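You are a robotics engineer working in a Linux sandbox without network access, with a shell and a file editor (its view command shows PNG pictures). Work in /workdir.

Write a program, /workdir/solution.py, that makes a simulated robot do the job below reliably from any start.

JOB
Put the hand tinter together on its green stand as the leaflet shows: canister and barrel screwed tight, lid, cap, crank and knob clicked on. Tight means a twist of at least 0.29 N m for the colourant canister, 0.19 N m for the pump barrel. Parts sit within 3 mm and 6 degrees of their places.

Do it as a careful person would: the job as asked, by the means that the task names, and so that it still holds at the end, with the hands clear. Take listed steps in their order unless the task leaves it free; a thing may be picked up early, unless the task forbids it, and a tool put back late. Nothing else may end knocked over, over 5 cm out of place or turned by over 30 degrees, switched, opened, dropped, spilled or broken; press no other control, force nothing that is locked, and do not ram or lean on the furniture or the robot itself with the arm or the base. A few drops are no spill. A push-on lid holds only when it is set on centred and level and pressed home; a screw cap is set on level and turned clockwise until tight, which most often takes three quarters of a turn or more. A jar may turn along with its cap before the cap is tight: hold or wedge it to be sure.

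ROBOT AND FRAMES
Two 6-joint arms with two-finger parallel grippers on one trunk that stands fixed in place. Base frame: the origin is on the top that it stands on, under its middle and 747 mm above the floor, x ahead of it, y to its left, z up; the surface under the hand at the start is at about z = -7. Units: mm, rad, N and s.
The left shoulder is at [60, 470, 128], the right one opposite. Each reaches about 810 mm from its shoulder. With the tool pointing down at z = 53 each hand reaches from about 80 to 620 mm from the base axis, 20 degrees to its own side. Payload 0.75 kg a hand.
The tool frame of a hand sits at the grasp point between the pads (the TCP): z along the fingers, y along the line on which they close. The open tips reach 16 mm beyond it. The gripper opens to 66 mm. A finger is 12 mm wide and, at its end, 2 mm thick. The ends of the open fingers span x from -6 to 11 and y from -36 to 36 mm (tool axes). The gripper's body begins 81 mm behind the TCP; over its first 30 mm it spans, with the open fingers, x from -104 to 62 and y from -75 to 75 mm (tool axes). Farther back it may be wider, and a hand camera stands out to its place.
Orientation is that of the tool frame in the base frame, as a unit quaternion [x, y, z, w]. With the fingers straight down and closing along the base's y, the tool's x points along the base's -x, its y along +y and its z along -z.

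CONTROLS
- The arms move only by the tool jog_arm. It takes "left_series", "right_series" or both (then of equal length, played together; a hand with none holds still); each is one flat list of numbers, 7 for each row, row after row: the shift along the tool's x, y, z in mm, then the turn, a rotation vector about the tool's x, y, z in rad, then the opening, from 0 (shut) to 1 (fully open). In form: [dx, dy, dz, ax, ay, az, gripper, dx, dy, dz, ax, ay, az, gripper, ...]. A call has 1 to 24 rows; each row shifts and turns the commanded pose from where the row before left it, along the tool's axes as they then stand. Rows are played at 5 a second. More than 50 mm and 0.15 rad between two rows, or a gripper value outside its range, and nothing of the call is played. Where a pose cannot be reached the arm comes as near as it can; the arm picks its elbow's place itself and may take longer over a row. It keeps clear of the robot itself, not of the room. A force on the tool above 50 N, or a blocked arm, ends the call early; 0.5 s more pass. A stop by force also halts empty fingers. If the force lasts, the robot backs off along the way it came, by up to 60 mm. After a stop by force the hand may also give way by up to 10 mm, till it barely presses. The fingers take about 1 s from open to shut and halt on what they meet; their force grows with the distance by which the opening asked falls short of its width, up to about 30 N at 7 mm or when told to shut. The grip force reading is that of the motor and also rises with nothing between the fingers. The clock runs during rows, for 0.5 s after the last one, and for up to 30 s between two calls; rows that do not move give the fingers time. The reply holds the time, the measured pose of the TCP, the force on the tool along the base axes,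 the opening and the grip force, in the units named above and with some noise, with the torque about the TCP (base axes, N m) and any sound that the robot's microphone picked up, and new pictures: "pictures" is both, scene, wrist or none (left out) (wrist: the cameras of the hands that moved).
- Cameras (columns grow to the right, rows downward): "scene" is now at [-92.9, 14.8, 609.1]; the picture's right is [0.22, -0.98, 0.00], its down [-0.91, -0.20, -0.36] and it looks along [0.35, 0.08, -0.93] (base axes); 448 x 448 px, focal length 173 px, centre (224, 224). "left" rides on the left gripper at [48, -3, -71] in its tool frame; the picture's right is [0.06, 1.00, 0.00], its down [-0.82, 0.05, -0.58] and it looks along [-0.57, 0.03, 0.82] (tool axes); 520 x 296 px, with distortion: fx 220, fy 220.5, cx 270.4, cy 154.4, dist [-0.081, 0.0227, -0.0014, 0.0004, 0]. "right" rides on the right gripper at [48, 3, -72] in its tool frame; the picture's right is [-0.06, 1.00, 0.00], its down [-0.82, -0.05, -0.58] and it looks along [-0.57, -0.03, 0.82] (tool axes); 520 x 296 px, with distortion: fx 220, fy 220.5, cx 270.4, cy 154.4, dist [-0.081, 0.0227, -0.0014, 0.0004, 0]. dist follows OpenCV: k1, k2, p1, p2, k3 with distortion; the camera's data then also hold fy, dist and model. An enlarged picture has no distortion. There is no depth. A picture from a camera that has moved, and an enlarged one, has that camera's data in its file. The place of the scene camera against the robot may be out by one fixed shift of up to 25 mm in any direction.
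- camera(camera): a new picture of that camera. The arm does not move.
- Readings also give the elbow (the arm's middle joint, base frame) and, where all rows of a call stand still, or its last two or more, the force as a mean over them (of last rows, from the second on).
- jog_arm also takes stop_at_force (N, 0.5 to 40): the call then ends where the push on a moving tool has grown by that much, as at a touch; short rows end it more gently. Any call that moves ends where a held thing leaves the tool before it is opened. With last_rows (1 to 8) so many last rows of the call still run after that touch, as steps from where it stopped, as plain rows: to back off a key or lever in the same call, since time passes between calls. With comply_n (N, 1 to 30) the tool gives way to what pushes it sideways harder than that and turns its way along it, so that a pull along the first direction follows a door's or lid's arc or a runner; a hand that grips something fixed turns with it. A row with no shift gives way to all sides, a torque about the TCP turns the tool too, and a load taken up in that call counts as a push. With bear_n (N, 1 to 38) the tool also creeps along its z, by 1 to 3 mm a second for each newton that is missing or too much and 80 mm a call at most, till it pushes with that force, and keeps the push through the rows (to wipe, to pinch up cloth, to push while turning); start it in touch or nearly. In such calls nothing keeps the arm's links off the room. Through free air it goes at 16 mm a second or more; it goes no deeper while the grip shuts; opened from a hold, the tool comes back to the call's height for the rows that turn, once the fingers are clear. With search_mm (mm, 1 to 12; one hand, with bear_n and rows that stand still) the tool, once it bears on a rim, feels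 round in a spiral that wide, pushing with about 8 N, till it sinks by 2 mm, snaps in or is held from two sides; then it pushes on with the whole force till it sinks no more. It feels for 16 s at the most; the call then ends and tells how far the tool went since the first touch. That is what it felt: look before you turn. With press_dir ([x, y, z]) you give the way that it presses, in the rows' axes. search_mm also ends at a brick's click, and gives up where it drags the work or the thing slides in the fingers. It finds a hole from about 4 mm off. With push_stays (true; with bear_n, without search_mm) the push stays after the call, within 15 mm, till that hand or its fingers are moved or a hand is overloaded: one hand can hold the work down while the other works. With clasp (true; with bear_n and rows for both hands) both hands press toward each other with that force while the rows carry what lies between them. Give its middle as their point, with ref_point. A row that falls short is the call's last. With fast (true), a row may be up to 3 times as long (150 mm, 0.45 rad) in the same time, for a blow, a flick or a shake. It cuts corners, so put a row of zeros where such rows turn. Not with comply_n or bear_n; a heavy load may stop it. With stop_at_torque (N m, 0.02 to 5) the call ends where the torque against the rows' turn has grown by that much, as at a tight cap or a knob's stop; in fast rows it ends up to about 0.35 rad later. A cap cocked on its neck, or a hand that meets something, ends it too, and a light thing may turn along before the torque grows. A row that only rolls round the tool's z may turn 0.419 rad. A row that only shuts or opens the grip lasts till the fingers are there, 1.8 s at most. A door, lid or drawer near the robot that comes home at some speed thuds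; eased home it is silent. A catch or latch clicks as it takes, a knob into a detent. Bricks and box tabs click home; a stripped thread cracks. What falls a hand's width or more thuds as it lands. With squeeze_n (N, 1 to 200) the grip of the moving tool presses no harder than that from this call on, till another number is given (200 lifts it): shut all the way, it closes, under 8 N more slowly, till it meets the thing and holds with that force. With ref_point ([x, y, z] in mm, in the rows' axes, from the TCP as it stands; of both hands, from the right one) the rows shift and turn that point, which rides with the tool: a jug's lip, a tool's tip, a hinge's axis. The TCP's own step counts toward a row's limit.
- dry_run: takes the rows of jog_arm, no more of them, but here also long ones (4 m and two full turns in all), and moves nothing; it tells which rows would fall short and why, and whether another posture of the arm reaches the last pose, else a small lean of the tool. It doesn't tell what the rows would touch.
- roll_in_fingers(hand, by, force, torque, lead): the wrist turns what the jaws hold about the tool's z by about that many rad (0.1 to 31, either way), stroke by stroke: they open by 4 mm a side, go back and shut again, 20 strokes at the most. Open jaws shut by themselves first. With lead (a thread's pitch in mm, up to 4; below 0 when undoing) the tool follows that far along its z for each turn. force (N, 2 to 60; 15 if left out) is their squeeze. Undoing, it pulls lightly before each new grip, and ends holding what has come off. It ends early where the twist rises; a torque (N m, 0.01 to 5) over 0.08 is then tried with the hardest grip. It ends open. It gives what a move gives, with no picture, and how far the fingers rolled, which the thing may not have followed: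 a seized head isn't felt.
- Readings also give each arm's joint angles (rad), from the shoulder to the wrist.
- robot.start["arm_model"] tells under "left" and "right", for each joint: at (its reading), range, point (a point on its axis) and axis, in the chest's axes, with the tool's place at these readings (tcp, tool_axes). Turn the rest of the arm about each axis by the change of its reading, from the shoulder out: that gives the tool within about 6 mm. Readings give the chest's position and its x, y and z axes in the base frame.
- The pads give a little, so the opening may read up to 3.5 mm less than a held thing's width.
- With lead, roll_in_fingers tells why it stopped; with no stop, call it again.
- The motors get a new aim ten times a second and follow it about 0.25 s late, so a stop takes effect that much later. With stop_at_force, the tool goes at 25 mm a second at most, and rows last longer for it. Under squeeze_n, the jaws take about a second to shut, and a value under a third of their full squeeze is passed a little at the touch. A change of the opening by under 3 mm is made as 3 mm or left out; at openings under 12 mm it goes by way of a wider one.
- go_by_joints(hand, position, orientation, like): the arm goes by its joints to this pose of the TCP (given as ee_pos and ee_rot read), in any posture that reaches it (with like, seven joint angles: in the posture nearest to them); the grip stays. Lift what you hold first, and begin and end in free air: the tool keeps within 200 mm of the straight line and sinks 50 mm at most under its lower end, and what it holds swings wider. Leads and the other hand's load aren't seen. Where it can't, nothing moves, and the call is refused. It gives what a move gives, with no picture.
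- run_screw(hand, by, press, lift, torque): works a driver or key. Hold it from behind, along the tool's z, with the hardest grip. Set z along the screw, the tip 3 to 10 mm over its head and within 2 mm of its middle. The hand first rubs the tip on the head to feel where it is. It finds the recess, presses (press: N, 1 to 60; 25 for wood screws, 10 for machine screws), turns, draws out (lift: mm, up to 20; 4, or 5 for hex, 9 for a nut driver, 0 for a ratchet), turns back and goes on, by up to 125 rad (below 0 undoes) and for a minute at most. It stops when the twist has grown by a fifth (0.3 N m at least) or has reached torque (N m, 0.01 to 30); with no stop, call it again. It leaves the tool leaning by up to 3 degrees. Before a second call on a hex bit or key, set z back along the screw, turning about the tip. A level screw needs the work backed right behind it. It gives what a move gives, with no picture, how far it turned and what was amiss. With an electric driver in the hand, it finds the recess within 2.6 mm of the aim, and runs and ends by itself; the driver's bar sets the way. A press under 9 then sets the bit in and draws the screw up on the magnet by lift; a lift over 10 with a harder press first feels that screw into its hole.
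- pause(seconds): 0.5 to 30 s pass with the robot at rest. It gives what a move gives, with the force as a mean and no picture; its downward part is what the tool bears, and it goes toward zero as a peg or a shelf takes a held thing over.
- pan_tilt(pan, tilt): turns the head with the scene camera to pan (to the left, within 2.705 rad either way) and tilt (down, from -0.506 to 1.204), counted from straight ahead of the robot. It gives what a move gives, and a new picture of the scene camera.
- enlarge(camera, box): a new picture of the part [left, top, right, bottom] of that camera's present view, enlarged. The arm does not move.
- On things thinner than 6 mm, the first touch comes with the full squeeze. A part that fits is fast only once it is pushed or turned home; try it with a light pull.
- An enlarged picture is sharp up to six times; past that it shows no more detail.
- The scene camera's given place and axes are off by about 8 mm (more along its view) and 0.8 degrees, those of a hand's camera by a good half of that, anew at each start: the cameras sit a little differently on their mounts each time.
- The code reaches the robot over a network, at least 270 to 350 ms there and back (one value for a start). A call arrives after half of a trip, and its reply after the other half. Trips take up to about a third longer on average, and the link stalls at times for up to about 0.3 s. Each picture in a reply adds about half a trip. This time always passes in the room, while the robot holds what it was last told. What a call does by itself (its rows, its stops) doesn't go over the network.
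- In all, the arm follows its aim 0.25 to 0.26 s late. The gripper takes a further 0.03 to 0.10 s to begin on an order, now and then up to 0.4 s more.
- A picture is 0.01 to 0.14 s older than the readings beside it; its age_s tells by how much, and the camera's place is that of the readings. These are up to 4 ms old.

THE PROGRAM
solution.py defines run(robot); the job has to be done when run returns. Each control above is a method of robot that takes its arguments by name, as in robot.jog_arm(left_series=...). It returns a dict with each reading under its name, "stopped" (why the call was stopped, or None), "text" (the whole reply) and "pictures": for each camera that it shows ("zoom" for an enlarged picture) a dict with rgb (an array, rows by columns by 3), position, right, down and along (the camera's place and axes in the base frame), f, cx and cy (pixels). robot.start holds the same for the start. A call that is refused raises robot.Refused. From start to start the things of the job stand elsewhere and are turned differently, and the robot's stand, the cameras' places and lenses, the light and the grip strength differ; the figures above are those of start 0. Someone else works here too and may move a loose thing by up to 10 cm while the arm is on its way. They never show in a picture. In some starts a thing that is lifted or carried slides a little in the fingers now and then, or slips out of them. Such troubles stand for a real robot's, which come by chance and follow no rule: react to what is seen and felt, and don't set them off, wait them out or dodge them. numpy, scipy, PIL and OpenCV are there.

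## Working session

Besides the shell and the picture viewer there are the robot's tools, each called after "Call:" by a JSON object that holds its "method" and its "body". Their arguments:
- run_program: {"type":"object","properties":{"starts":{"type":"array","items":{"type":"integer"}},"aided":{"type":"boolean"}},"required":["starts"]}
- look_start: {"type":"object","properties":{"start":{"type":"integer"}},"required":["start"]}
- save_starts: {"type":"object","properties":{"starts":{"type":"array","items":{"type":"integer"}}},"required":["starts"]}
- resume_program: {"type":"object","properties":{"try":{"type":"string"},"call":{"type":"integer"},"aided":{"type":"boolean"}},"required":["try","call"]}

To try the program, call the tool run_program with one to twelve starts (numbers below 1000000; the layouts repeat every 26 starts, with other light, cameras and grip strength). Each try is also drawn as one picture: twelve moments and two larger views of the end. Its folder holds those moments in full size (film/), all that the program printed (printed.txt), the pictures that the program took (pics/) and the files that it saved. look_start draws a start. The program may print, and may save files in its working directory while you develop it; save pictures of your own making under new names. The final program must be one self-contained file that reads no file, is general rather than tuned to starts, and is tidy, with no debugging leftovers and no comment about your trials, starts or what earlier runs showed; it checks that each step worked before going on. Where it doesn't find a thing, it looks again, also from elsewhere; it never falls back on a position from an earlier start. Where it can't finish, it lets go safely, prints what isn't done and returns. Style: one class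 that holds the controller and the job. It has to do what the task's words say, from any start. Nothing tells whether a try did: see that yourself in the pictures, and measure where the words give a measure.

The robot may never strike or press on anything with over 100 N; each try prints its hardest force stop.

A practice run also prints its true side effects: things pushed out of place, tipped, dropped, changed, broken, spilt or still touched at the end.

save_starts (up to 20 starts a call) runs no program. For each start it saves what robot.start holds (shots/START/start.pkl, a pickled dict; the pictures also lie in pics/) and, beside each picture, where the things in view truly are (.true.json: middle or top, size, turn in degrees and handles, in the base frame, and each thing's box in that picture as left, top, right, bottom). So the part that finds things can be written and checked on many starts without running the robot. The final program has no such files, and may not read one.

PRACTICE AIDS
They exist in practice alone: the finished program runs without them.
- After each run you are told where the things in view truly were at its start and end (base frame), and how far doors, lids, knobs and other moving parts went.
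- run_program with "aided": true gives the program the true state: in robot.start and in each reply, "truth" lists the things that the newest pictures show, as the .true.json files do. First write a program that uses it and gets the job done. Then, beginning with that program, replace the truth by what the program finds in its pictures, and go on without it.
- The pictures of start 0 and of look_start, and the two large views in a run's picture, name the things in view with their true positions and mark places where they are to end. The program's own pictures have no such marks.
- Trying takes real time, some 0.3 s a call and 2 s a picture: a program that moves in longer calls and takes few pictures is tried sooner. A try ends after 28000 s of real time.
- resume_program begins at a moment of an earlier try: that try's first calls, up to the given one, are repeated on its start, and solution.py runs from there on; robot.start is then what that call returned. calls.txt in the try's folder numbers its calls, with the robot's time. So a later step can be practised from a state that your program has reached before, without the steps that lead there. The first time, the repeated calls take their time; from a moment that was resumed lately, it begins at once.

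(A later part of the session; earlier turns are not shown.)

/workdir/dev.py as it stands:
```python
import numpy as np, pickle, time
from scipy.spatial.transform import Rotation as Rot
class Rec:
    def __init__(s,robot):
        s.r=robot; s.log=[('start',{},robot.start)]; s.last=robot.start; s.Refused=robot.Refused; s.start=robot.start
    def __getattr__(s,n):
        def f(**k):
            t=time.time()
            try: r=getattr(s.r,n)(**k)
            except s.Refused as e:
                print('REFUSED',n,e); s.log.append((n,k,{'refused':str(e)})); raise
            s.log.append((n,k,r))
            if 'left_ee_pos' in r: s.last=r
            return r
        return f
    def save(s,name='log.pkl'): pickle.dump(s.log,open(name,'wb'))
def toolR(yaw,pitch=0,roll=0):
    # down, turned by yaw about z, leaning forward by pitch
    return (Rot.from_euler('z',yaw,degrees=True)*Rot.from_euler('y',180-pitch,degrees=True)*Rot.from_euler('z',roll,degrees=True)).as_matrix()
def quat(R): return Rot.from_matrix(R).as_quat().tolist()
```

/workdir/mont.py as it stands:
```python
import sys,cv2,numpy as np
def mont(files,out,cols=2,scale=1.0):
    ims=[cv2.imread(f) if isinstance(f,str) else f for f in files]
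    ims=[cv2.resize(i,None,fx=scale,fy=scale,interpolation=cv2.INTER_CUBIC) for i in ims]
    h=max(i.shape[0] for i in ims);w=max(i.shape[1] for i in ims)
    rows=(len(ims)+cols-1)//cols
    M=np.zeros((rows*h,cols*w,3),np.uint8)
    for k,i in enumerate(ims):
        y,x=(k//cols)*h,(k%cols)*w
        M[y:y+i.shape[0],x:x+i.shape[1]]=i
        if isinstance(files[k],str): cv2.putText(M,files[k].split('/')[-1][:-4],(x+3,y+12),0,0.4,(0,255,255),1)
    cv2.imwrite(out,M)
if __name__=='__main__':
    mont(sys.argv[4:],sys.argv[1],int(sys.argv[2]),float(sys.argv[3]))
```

View /tmp/a.png

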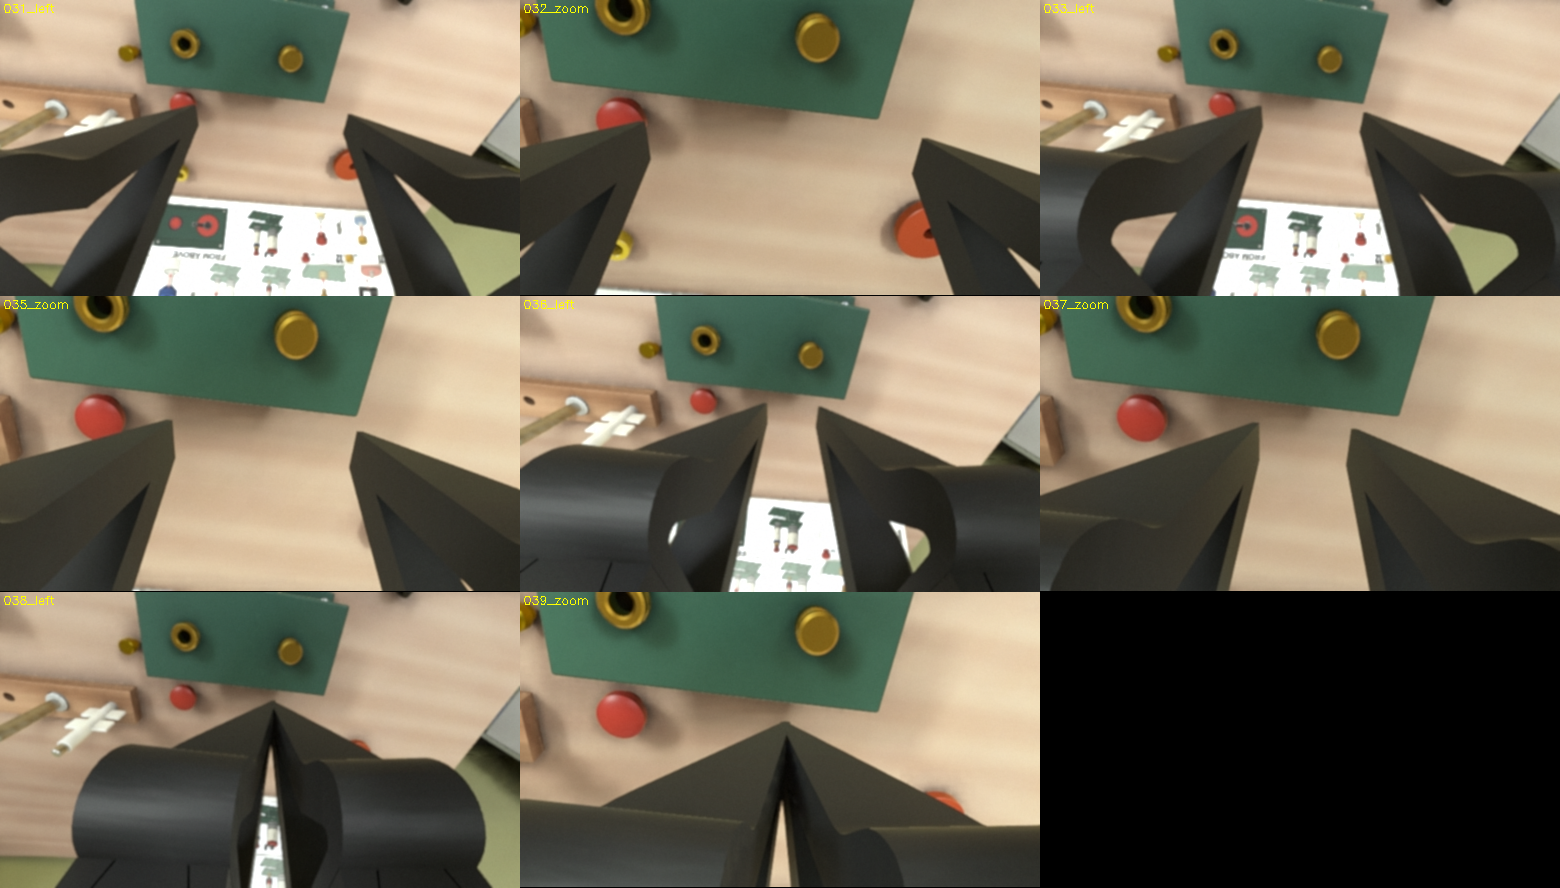

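```bash
cd /workdir; cat >> dev.py <<'E'
SH={'left':np.array([60.,470,128]),'right':np.array([60.,-470,128])}
SG={'left':np.array([-1,1,1,-1,1,-1.]),'right':np.ones(6)}
LO=np.array([-3.054,-1.815,0.035,-3.054,-1.8326,-3.054]);HI=np.array([3.054,1.2217,3.1067,3.054,2.199,3.054])
R0=np.array([[0,0,1],[0,1,0],[-1,0,0.]])
def rx(a): c,s=np.cos(a),np.sin(a); return np.array([[1,0,0],[0,c,-s],[0,s,c]])
def ry(a): c,s=np.cos(a),np.sin(a); return np.array([[c,0,s],[0,1,0],[-s,0,c]])
def rz(a): c,s=np.cos(a),np.sin(a); return np.array([[c,-s,0],[s,c,0],[0,0,1]])
def getq(r,h): return np.delete(np.array(r[h+'_joint angles']),2)*SG[h]
def like(q,h): return np.insert(np.array(q)*SG[h],2,0).tolist()
def fk(q,h):
    A=rz(q[0]); e=SH[h]+A@ry(q[1])@[59.55,0,300]; B=A@ry(q[1]+q[2]-np.pi/2); w=e+B[:,0]*300
    R=B@rx(q[3])@ry(q[4])@rx(q[5])@R0
    return w+R[:,2]*199.75,R
def ik(p,R,h,flip=False):
    w=np.array(p)-R[:,2]*199.75-SH[h]; q1=np.arctan2(w[1],w[0]); r=np.hypot(w[0],w[1]); L=np.hypot(59.55,300); d=np.hypot(r,w[2])
    c=(L*L+d*d-300**2)/(2*L*d)
    if abs(c)>1: return None
    a=np.arctan2(r,w[2])-np.arccos(c); q2=a-np.arctan2(59.55,300)
    f=np.array([r-L*np.sin(a),w[2]-L*np.cos(a)]); q3=np.arctan2(f[0],f[1])-q2
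    M=(rz(q1)@ry(q2+q3-np.pi/2)).T@R@R0.T
    s=-1 if flip else 1
    q5=s*np.arccos(np.clip(M[0,0],-1,1)); q4=np.arctan2(s*M[1,0],-s*M[2,0]); q6=np.arctan2(s*M[0,1],s*M[0,2])
    q=np.array([q1,q2,q3,q4,q5,q6])
    return q if np.all(q>LO+.02) and np.all(q<HI-.02) else None
def pose(r,h): return np.array(r[h+'_ee_pos']),Rot.from_quat(r[h+'_ee_rot']).as_matrix()
E
python3 - <<'E'
from dev import *
np.set_printoptions(precision=2,suppress=True)
for s in range(13):
    d=pickle.load(open(f'shots/{s}/start.pkl','rb'))
    for h in ('left','right'):
        q=getq(d,h);p,R=fk(q,h);P,RR=pose(d,h)
        c=d['pictures'][h]; Rc=np.array([c['right'],c['down'],c['along']]).T
        print(s,h,P,p-P,np.degrees(Rot.from_matrix(R.T@RR).as_rotvec()),ik(P,RR,h)-q, RR.T@(c['position']-P), np.degrees(Rot.from_matrix(RR.T@Rc).as_rotvec()),c['f'],c['cx'],c['cy'])
E
cat > solution.py <<'E'
import sys; sys.path.insert(0,'/workdir')
from dev import *
def run(robot):
    r=Rec(robot); rng=np.random.default_rng(1)
    def go(h,p,R):
        q=ik(p,R,h)
        if q is None: print('no ik',p); return False
        try: r.go_by_joints(hand=h,position=list(map(float,p)),orientation=quat(R),like=like(q,h))
        except r.Refused: return False
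        return True
    try:
        # gripper pictures
        go('right',[300,-150,330],toolR(70,80,90))
        for R in (toolR(-90,80,0),toolR(-90,80,90),toolR(-90,80,-90)):
            if go('left',[200,60,330],R):
                r.enlarge(camera='scene',box=[40,60,260,280]); r.camera(camera='right')
        go('right',[300,-350,330],toolR(0))
        c=np.array([240,220,60.])
        n=0
        while n<40:
            yaw=rng.uniform(-140,30); pitch=rng.choice([0,0,rng.uniform(-15,50)]); roll=rng.uniform(-120,120)
            R=toolR(yaw,pitch,roll)
            d=rng.uniform(110,260)
            p=c-R@np.array([-0.35*d+rng.uniform(-30,30),rng.uniform(-50,50),d])
            if p[2]<190 or p[0]<130 or p[0]>360 or ik(p,R,'left') is None: continue
            if go('left',p,R):
                r.pause(seconds=0.5); r.camera(camera='left'); n+=1
    finally: r.save()
E
```

```text
0 left [267.  323.9 366.7] [-0.33 -0.39  0.31] [-0.06  0.09 -0.06] [ 0.  0.  0. -0.  0.  0.] [ 48.01  -2.43 -71.97] [-28.1  -26.46  83.63] 220.0 270.4 154.4
0 right [ 393.8 -469.6  201.4] [-0.27 -0.13 -0.16] [ 0.   -0.14  0.07] [ 0. -0.  0. -0. -0.  0.] [ 46.47   2.33 -71.3 ] [-26.89 -28.44  90.2 ] 220.0 270.4 154.4
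1 left [309.4 172.4 287.5] [0.03 0.14 0.12] [-0.05 -0.02 -0.  ] [-0.  0. -0.  0.  0. -0.] [ 47.5   -2.09 -71.89] [-28.12 -26.42  83.65] 220.0 270.4 154.4
1 right [277.9 -73.1 275.8] [-0.05  0.02 -0.11] [-0.07 -0.11  0.15] [ 0. -0.  0. -0. -0.  0.] [ 46.74   1.94 -71.49] [-26.87 -28.54  90.14] 220.0 270.4 154.4
2 left [299.4 356.5 318.7] [-0.19 -0.12  0.  ] [-0.08 -0.02 -0.03] [-0.  0. -0.  0.  0. -0.] [ 47.61  -1.92 -72.17] [-28.04 -26.5   83.55] 220.0 270.4 154.4
2 right [ 394.4 -470.   202. ] [-0.01  0.   -0.19] [-0.   -0.02  0.17] [-0. -0. -0.  0.  0.  0.] [ 46.85   2.32 -71.18] [-26.79 -28.48  90.14] 220.0 270.4 154.4
3 left [294.4 196.7 278.2] [-0.25  0.21  0.05] [ 0.01  0.   -0.06] [ 0.  0. -0. -0. -0. -0.] [ 47.3   -1.83 -71.88] [-28.06 -26.47  83.66] 220.0 270.4 154.4
3 right [347.6 -51.8 241.8] [ 0.18 -0.01  0.54] [0.18 0.06 0.02] [ 0.  0. -0. -0.  0.  0.] [ 46.63   2.04 -71.31] [-26.91 -28.49  90.31] 220.0 270.4 154.4
4 left [371.3 387.6 275.8] [0.23 0.19 0.2 ] [-0.03 -0.04 -0.  ] [-0. -0.  0.  0. -0. -0.] [ 47.55  -1.96 -72.18] [-28.06 -26.47  83.65] 220.0 270.4 154.4
4 right [284.7 -30.1 240.4] [-0.11  0.03 -0.24] [-0.08 -0.02 -0.02] [-0. -0.  0.  0. -0. -0.] [ 46.87   2.58 -71.52] [-26.89 -28.64  90.19] 220.0 270.4 154.4
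5 left [335.6 250.  244.4] [ 0.19 -0.3  -0.27] [ 0.03 -0.02 -0.11] [ 0. -0.  0. -0.  0. -0.] [ 47.59  -2.08 -71.79] [-28.   -26.53  83.65] 220.0 270.4 154.4
5 right [285.3 -28.  241.8] [-0.66  0.18  0.85] [ 0.07 -0.05  0.1 ] [-0. -0.  0. -0. -0.  0.] [ 46.73   2.28 -71.61] [-26.71 -28.61  90.19] 220.0 270.4 154.4
6 left [284.8 348.8 338.3] [-0.27 -0.14 -0.42] [ 0.14 -0.1  -0.04] [ 0. -0. -0. -0. -0.  0.] [ 47.7   -2.36 -71.87] [-28.16 -26.42  83.52] 220.0 270.4 154.4
6 right [ 394.3 -470.   201.8] [ 0.01 -0.4   0.35] [-0.   -0.08  0.07] [ 0. -0.  0.  0. -0.  0.] [ 46.5    1.97 -71.58] [-26.84 -28.48  90.08] 220.0 270.4 154.4
7 left [267.3 406.3 356.4] [-0.07 -0.33  0.29] [-0.15  0.05 -0.05] [-0.  0.  0.  0.  0. -0.] [ 47.4   -2.37 -71.77] [-28.09 -26.55  83.56] 220.0 270.4 154.4
7 right [ 394.2 -469.1  201.5] [ 0.19 -0.3   0.31] [0.   0.09 0.01] [ 0.  0.  0. -0.  0.  0.] [ 46.76   2.22 -71.19] [-26.95 -28.51  90.16] 220.0 270.4 154.4
8 left [342.9 238.9 239.4] [-0.07 -0.01 -0.23] [ 0.03 -0.04  0.05] [ 0. -0. -0. -0. -0.  0.] [ 47.49  -2.32 -71.99] [-28.21 -26.41  83.56] 220.0 270.4 154.4
8 right [ 327.3 -128.1  238.1] [-0.55  0.47  0.33] [ 0.05 -0.    0.07] [-0.  0.  0. -0. -0. -0.] [ 46.73   2.59 -71.32] [-26.93 -28.54  90.2 ] 220.0 270.4 154.4
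9 left [284.  308.8 346.6] [ 0.14 -0.06 -0.13] [ 0.05 -0.04 -0.07] [ 0. -0.  0. -0. -0. -0.] [ 47.41  -2.13 -72.17] [-27.99 -26.45  83.59] 220.0 270.4 154.4
9 right [ 394.4 -469.3  201.5] [-0.01 -0.1   0.31] [-0.   -0.02  0.01] [ 0. -0.  0.  0. -0.  0.] [ 46.73   2.36 -71.18] [-26.76 -28.59  90.2 ] 220.0 270.4 154.4
10 left [376.1 264.7 240.6] [-0.47 -0.59  0.32] [-0.1   0.07 -0.12] [ 0.  0. -0.  0.  0. -0.] [ 47.73  -2.28 -71.8 ] [-28.16 -26.52  83.59] 220.0 270.4 154.4
10 right [348.  -53.4 238.8] [ 0.08 -0.07  0.1 ] [ 0.06 -0.08  0.1 ] [ 0. -0.  0. -0. -0.  0.] [ 46.78   2.04 -71.4 ] [-26.94 -28.47  90.23] 220.0 270.4 154.4
11 left [338.6 401.5 247.9] [-0.21 -0.1  -0.18] [ 0.01 -0.02 -0.11] [ 0.  0. -0. -0.  0. -0.] [ 47.65  -2.17 -71.66] [-28.05 -26.46  83.71] 220.0 270.4 154.4
11 right [286.7 -13.  244.2] [ 0.03 -0.3   0.31] [-0.09 -0.11  0.12] [ 0.   -0.01  0.01 -0.   -0.01  0.  ] [ 46.39   2.08 -71.7 ] [-26.75 -28.48  90.23] 220.0 270.4 154.4
12 left [295.5 297.6 350.3] [-0.14  0.07  0.  ] [-0.03 -0.1  -0.  ] [-0. -0.  0.  0. -0. -0.] [ 47.41  -2.33 -72.18] [-27.96 -26.42  83.61] 220.0 270.4 154.4
12 right [ 394.2 -470.2  201.5] [-0.27  0.2  -0.27] [ 0.   -0.14  0.06] [-0. -0. -0. -0. -0.  0.] [ 46.73   2.29 -71.38] [-26.73 -28.47  90.25] 220.0 270.4 154.4
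```

Call:
{"method": "run_program", "body": {"starts": [0], "aided": true}}

```text
start 0: the program ran to its end; ended at 193 s after 131 calls; force stops 0; side effects: none; picture: runs/005_start0/film.png
truly, at the start (base frame, mm): canister seal middle [108.0, 219.0, -3.0], turned 175.0 degrees; stirring paddle middle [330.0, 59.0, 53.0], turned -94.0 degrees; pump valve middle [259.0, 96.0, 5.0], turned 145.0 degrees; pump plunger middle [326.0, -6.0, 50.0], turned -94.0 degrees; dose collar middle [431.0, 124.0, 0.0], turned -102.0 degrees; colourant canister middle [74.0, 133.0, 21.0], turned 30.0 degrees; canister lid middle [403.0, 389.0, 1.0], turned -79.0 degrees; stirring crank middle [167.0, 374.0, 1.0], turned -126.0 degrees; pump barrel middle [218.0, -85.0, 10.0], turned -91.0 degrees; barrel cap middle [145.0, 1.0, 1.0], turned 88.0 degrees; plunger knob middle [315.0, 148.0, 6.0], turned 84.0 degrees; leaflet middle [544.0, -561.0, 125.0], turned -94.0 degrees; teal t-shirt middle [323.0, -337.0, 24.0], its own corners (two of the hem, then the upper outer ends) [[244.0, -337.0, -6.0], [316.0, -333.0, -6.0], [366.0, -439.0, -6.0], [273.0, -257.0, -6.0]], the middle of its top edge [405.0, -365.0, -3.0], 20% lying open; leaflet middle [600.0, 272.0, 125.0], turned -95.0 degrees
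truly, at the end (base frame, mm): canister seal middle [108.0, 219.0, -3.0], turned 175.0 degrees; stirring paddle middle [330.0, 59.0, 53.0], turned -94.0 degrees; pump valve middle [259.0, 96.0, 5.0], turned 145.0 degrees; pump plunger middle [326.0, -6.0, 50.0], turned -94.0 degrees; dose collar middle [431.0, 124.0, 0.0], turned -102.0 degrees; colourant canister middle [74.0, 133.0, 21.0], turned 30.0 degrees; canister lid middle [403.0, 389.0, 1.0], turned -79.0 degrees; stirring crank middle [167.0, 374.0, 1.0], turned -126.0 degrees; pump barrel middle [218.0, -85.0, 10.0], turned -91.0 degrees; barrel cap middle [145.0, 1.0, 1.0], turned 88.0 degrees; plunger knob middle [315.0, 148.0, 6.0], turned 84.0 degrees; teal t-shirt middle [323.0, -337.0, 24.0], its own corners (two of the hem, then the upper outer ends) [[244.0, -337.0, -6.0], [316.0, -333.0, -6.0], [366.0, -439.0, -6.0], [273.0, -257.0, -6.0]], the middle of its top edge [405.0, -365.0, -3.0], 20% lying open; leaflet middle [544.0, -561.0, 125.0], turned -94.0 degrees
```

```bash
cd /workdir; cat runs/005_start0/printed.txt; P=runs/005_start0/pics; ls $P/*.png | wc -l;  python3 mont.py /tmp/a.png 3 1.0 $(ls $P/*zoom.png)  $(ls $P/*_right.png | tail -3) $(ls $P/*_left.png | tail -n +2 | head -6)
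```

```text
49
```

View /tmp/a.png

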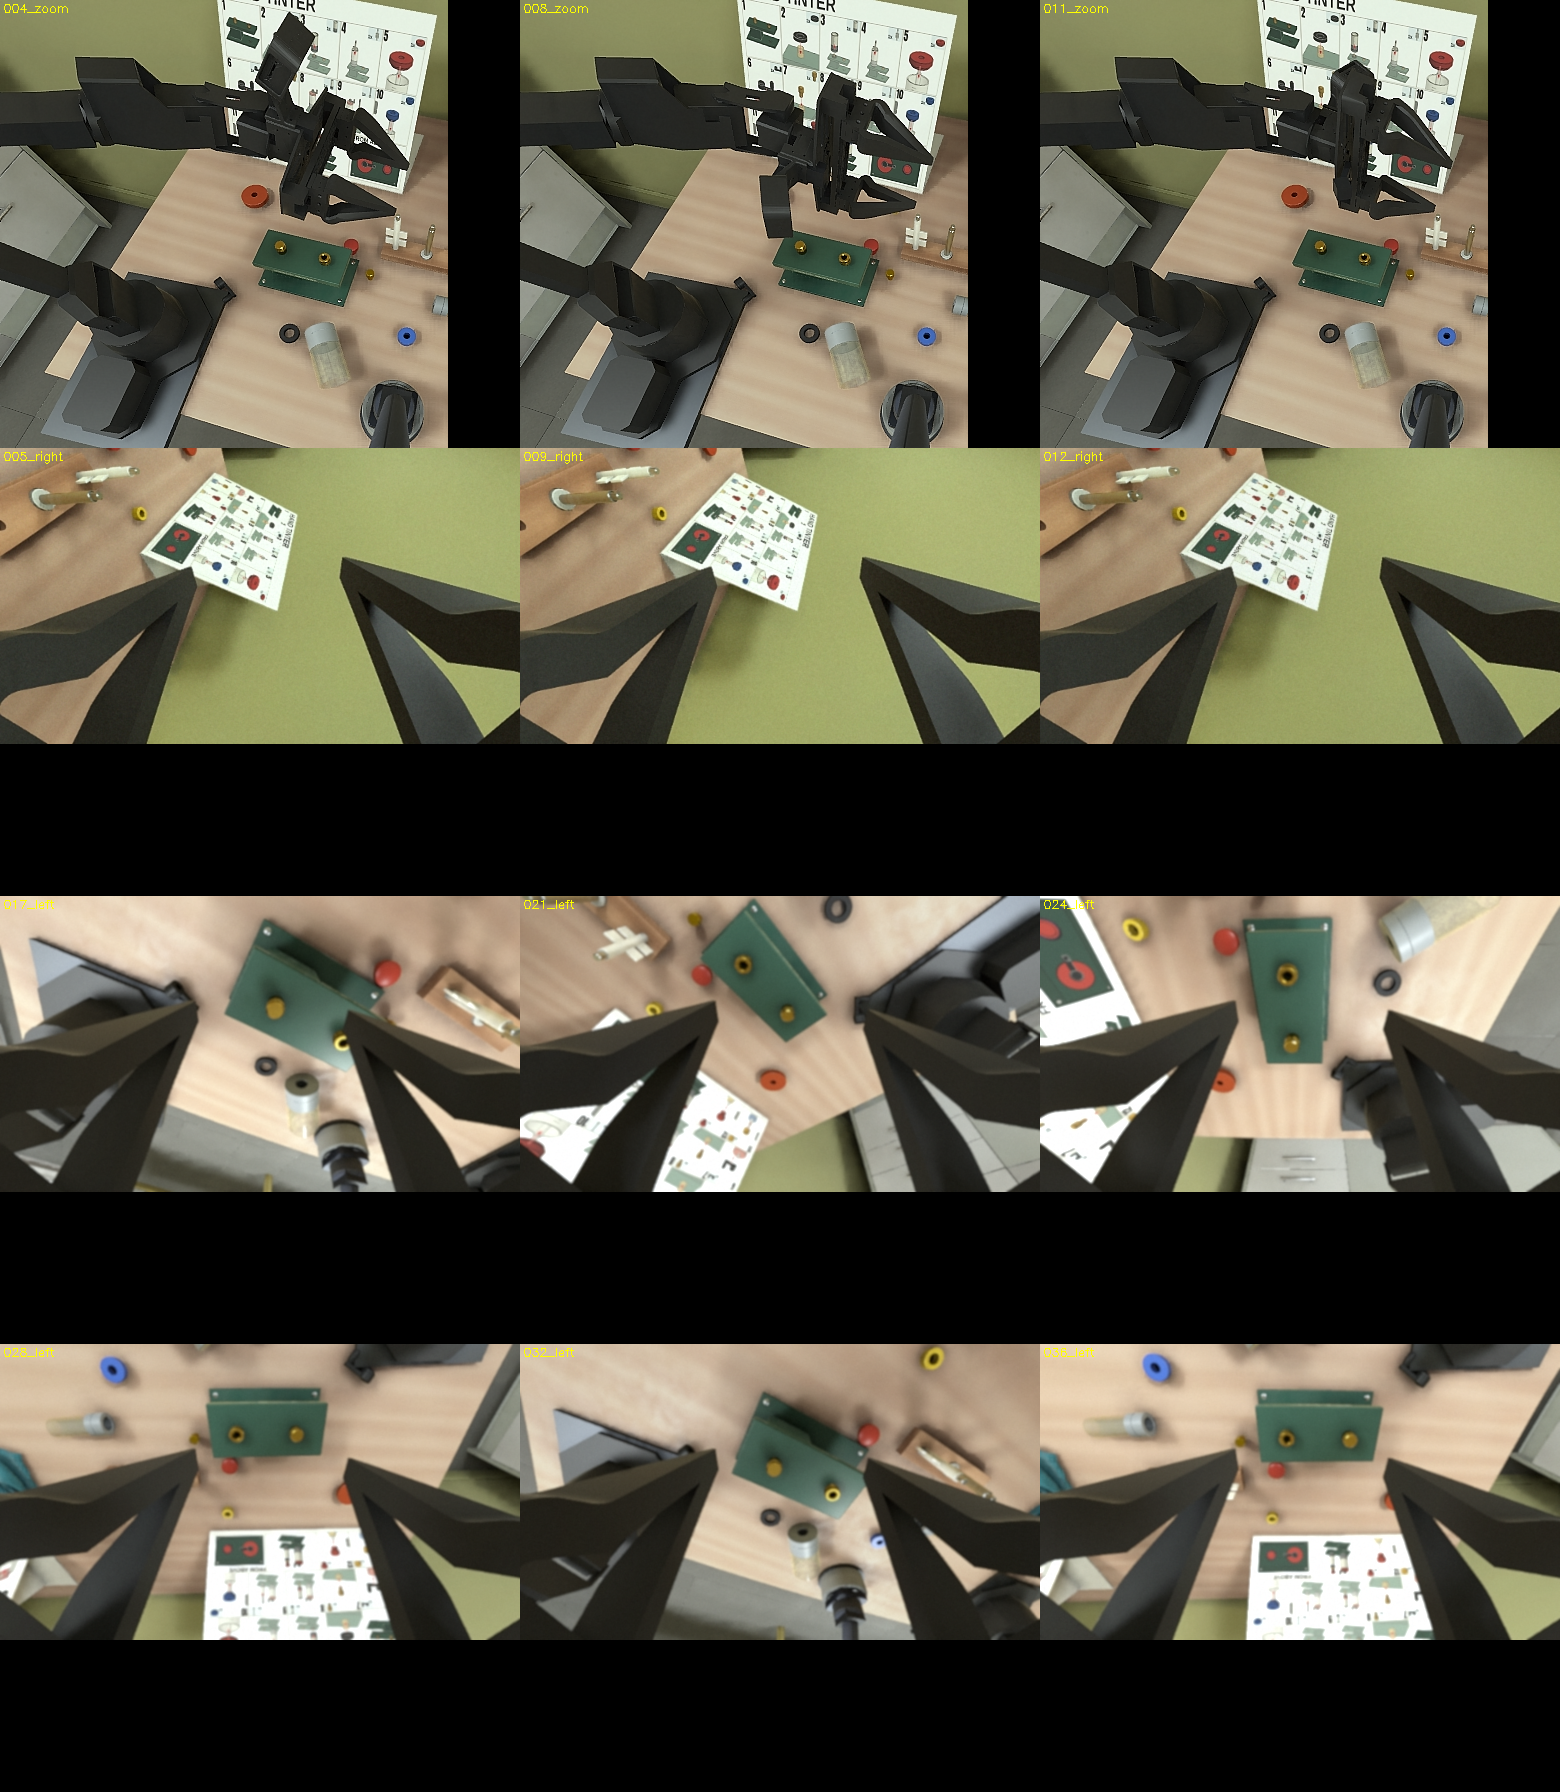

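```bash
cd /workdir; python3 - <<'E'
import cv2,numpy as np
P='runs/003_start0/pics/'
a=cv2.imread(P+'007_zoom.png')
a=cv2.resize(a,None,fx=3,fy=3,interpolation=cv2.INTER_CUBIC)[:950,:1100]
for x in range(0,1100,60):
    cv2.line(a,(x,0),(x,8),(0,255,255),1); cv2.putText(a,str(x//3),(x,20),0,0.35,(0,255,255),1)
for y in range(0,950,60):
    cv2.line(a,(0,y),(8,y),(0,255,255),1); cv2.putText(a,str(y//3),(10,y+4),0,0.35,(0,255,255),1)
cv2.imwrite('/tmp/a.png',a)
E
cat > solution.py <<'E'
import sys; sys.path.insert(0,'/workdir')
from dev import *
def run(robot):
    r=Rec(robot); rng=np.random.default_rng(1)
    def go(h,p,R):
        q=ik(p,R,h)
        if q is None: print('no ik',p); return False
        try: r.go_by_joints(hand=h,position=list(map(float,p)),orientation=quat(R),like=like(q,h))
        except r.Refused: return False
        return True
    def zoom(h,P,half):
        p,R=pose(r.last,h)
        Rc=R@Rot.from_rotvec(np.radians([-28.08,-26.47,83.62] if h=='left' else [-26.85,-28.52,90.19])).as_matrix()
        c=p+R@([47.55,-2.15,-71.95] if h=='left' else [46.7,2.2,-71.4])
        x=Rc.T@(np.array(P)-c); u,v=270.4+220*x[0]/x[2],154.4+220*x[1]/x[2]; w=220*half/x[2]
        b=[max(0,u-w),max(0,v-w),min(520,u+w),min(296,v+w)]
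        print(h,P,b)
        if b[2]-b[0]>10 and b[3]-b[1]>10: r.enlarge(camera=h,box=[int(k) for k in b])
    try:
        go('left',[330,430,250],toolR(0))
        go('right',[190,-80,250],toolR(80,50))
        go('right',[200,-10,110],toolR(80,50))
        r.pause(seconds=.5)
        r.enlarge(camera='right',box=[0,0,520,296])
        zoom('right',[240,220,50],80); zoom('right',[259,96,5],22); zoom('right',[315,148,5],28);zoom('right',[108,219,0],30);zoom('right',[74,133,20],60)
        go('right',[190,-80,250],toolR(80,50))
        go('right',[330,-250,250],toolR(40,30))
        go('right',[210,-40,200],toolR(20,50))
        go('right',[220,-20,100],toolR(20,50))
        r.pause(seconds=.5)
        r.enlarge(camera='right',box=[0,0,520,296])
        zoom('right',[330,59,55],70);zoom('right',[326,-6,55],70);zoom('right',[431,124,0],25);zoom('right',[315,148,5],28)
        go('right',[210,-40,200],toolR(20,50))
        go('right',[330,-300,250],toolR(40,30))
        go('left',[370,260,250],toolR(-90,10,-90))
        for p,R in (([130,215,220],toolR(-60,20,-60)),([130,215,170],toolR(-20,25,0)),([260,330,200],toolR(-30,0,120)),([230,360,130],toolR(-30,0,120))):
            go('left',p,R); r.pause(seconds=.5); r.enlarge(camera='left',box=[0,0,520,296])
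            zoom('left',[240,220,70],90);zoom('left',[167,374,5],40);zoom('left',[403,389,5],45)
    finally: r.save()
E
```

```text
(no output)
```

View /tmp/a.png

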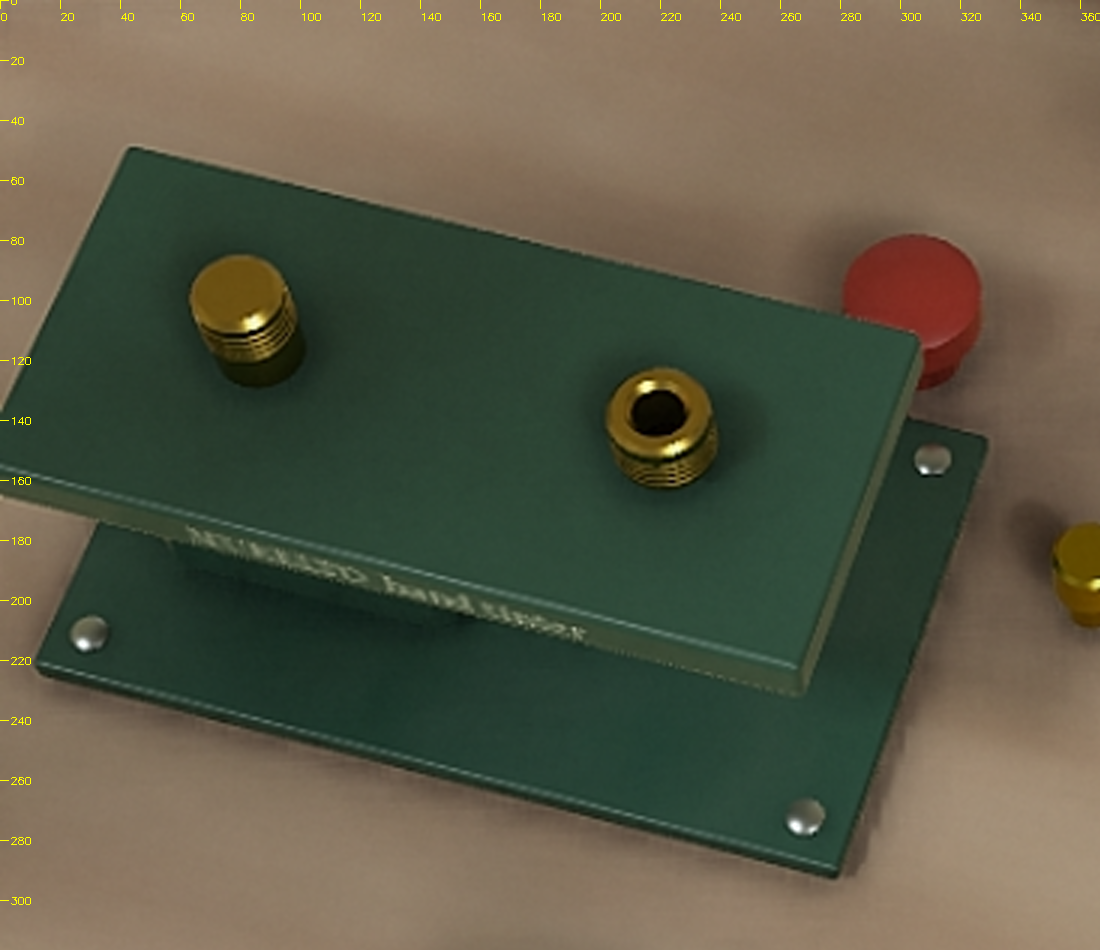

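Call:
{"method": "run_program", "body": {"starts": [0]}}

```text
start 0: the program ran to its end; ended at 44 s after 44 calls; force stops 0; side effects: none; picture: runs/006_start0/film.png
truly, at the start (base frame, mm): canister seal middle [108.0, 219.0, -3.0], turned 175.0 degrees; stirring paddle middle [330.0, 59.0, 53.0], turned -94.0 degrees; pump valve middle [259.0, 96.0, 5.0], turned 145.0 degrees; pump plunger middle [326.0, -6.0, 50.0], turned -94.0 degrees; dose collar middle [431.0, 124.0, 0.0], turned -102.0 degrees; colourant canister middle [74.0, 133.0, 21.0], turned 30.0 degrees; canister lid middle [403.0, 389.0, 1.0], turned -79.0 degrees; stirring crank middle [167.0, 374.0, 1.0], turned -126.0 degrees; pump barrel middle [218.0, -85.0, 10.0], turned -91.0 degrees; barrel cap middle [145.0, 1.0, 1.0], turned 88.0 degrees; plunger knob middle [315.0, 148.0, 6.0], turned 84.0 degrees; leaflet middle [544.0, -561.0, 125.0], turned -94.0 degrees; teal t-shirt middle [323.0, -337.0, 24.0], its own corners (two of the hem, then the upper outer ends) [[244.0, -337.0, -6.0], [316.0, -333.0, -6.0], [366.0, -439.0, -6.0], [273.0, -257.0, -6.0]], the middle of its top edge [405.0, -365.0, -3.0], 20% lying open; leaflet middle [600.0, 272.0, 125.0], turned -95.0 degrees
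truly, at the end (base frame, mm): canister seal middle [108.0, 219.0, -3.0], turned 175.0 degrees; stirring paddle middle [330.0, 59.0, 53.0], turned -94.0 degrees; pump valve middle [259.0, 96.0, 5.0], turned 145.0 degrees; pump plunger middle [326.0, -6.0, 50.0], turned -94.0 degrees; dose collar middle [431.0, 124.0, 0.0], turned -102.0 degrees; colourant canister middle [74.0, 133.0, 21.0], turned 30.0 degrees; canister lid middle [403.0, 389.0, 1.0], turned -79.0 degrees; stirring crank middle [167.0, 374.0, 1.0], turned -126.0 degrees; pump barrel middle [218.0, -85.0, 10.0], turned -91.0 degrees; barrel cap middle [145.0, 1.0, 1.0], turned 88.0 degrees; plunger knob middle [315.0, 148.0, 6.0], turned 84.0 degrees; teal t-shirt middle [323.0, -337.0, 24.0], its own corners (two of the hem, then the upper outer ends) [[244.0, -337.0, -6.0], [316.0, -333.0, -6.0], [366.0, -439.0, -6.0], [273.0, -257.0, -6.0]], the middle of its top edge [405.0, -365.0, -3.0], 20% lying open; leaflet middle [600.0, 272.0, 125.0], turned -95.0 degrees; leaflet middle [544.0, -561.0, 125.0], turned -94.0 degrees
t64(227.4959521858301), np.float64(110.80043966529139)]
right [108, 219, 0] [np.float64(347.6138559008058), np.float64(63.53195461892673), np.float64(391.5227432709312), np.float64(107.4408419890521)]
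right [74, 133, 20] [np.float64(366.9931407286501), np.float64(2.3257331300895956), np.float64(493.96565230462744), np.float64(129.29824470606692)]
right [330, 59, 55] [np.float64(239.9087390021693), np.float64(51.880065983750285), np.float64(379.5317913368168), np.float64(191.5031183183978)]
right [326, -6, 55] [np.float64(168.44441911444466), np.float64(39.30740371665851), np.float64(325.06120265129), np.float64(195.92418725350387)]
right [431, 124, 0] [np.float64(298.2252705600953), np.float64(88.10916847470956), np.float64(330.4460793581692), np.float64(120.3299772727835)]
right [315, 148, 5] [np.float64(361.59222130582316), np.float64(50.713659054857885), np.float64(413.2247463070439), np.float64(102.34618405607864)]
left [240, 220, 70] [np.float64(230.64939262455522), np.float64(61.634170637845074), np.float64(381.3440544840751), np.float64(212.32883249736497)]
left [167, 374, 5] [np.float64(435.8369943475147), np.float64(38.19514575565051), np.float64(513.0759612784052), np.float64(115.43411268654103)]
left [403, 389, 5] [np.float64(367.1372571434724), np.float64(179.97185689535704), np.float64(417.74121921502626), np.float64(230.57581896691093)]
left [240, 220, 70] [np.float64(218.36366904855774), np.float64(32.57680700128719), np.float64(394.2622395829194), np.float64(208.47537753564887)]
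left [167, 374, 5] [np.float64(444.6097193983111), 0, 520, np.float64(8.627462568957803)]
left [403, 389, 5] [np.float64(396.7846391275197), np.float64(106.44011380774599), np.float64(453.3766322280183), np.float64(163.03210690824457)]
left [240, 220, 70] [np.float64(266.06545286990377), np.float64(56.62386673413937), np.float64(438.0122679976404), np.float64(228.57068186187593)]
left [167, 374, 5] [np.float64(171.47637448738416), np.float64(63.98523588533445), np.float64(236.30599285888653), np.float64(128.8148542568368)]
left [403, 389, 5] [np.float64(257.05036435426496), 0, np.float64(388.38696157312404), np.float64(-126.11287129784705)]
left [240, 220, 70] [np.float64(312.0528567225362), np.float64(65.20169537105399), 520, 296]
left [167, 374, 5] [np.float64(181.8789163794113), np.float64(73.53700549599372), np.float64(264.78972062872765), np.float64(156.4478097453101)]
left [403, 389, 5] [np.float64(335.30091809985225), 0, 520, np.float64(-226.58363083399593)]
```

```bash
cd /workdir; P=runs/006_start0/pics; ls $P/*zoom.png | wc -l;  python3 mont.py /tmp/a.png 3 1.0 $(ls $P/*zoom.png | head -18)
```

```text
24
```

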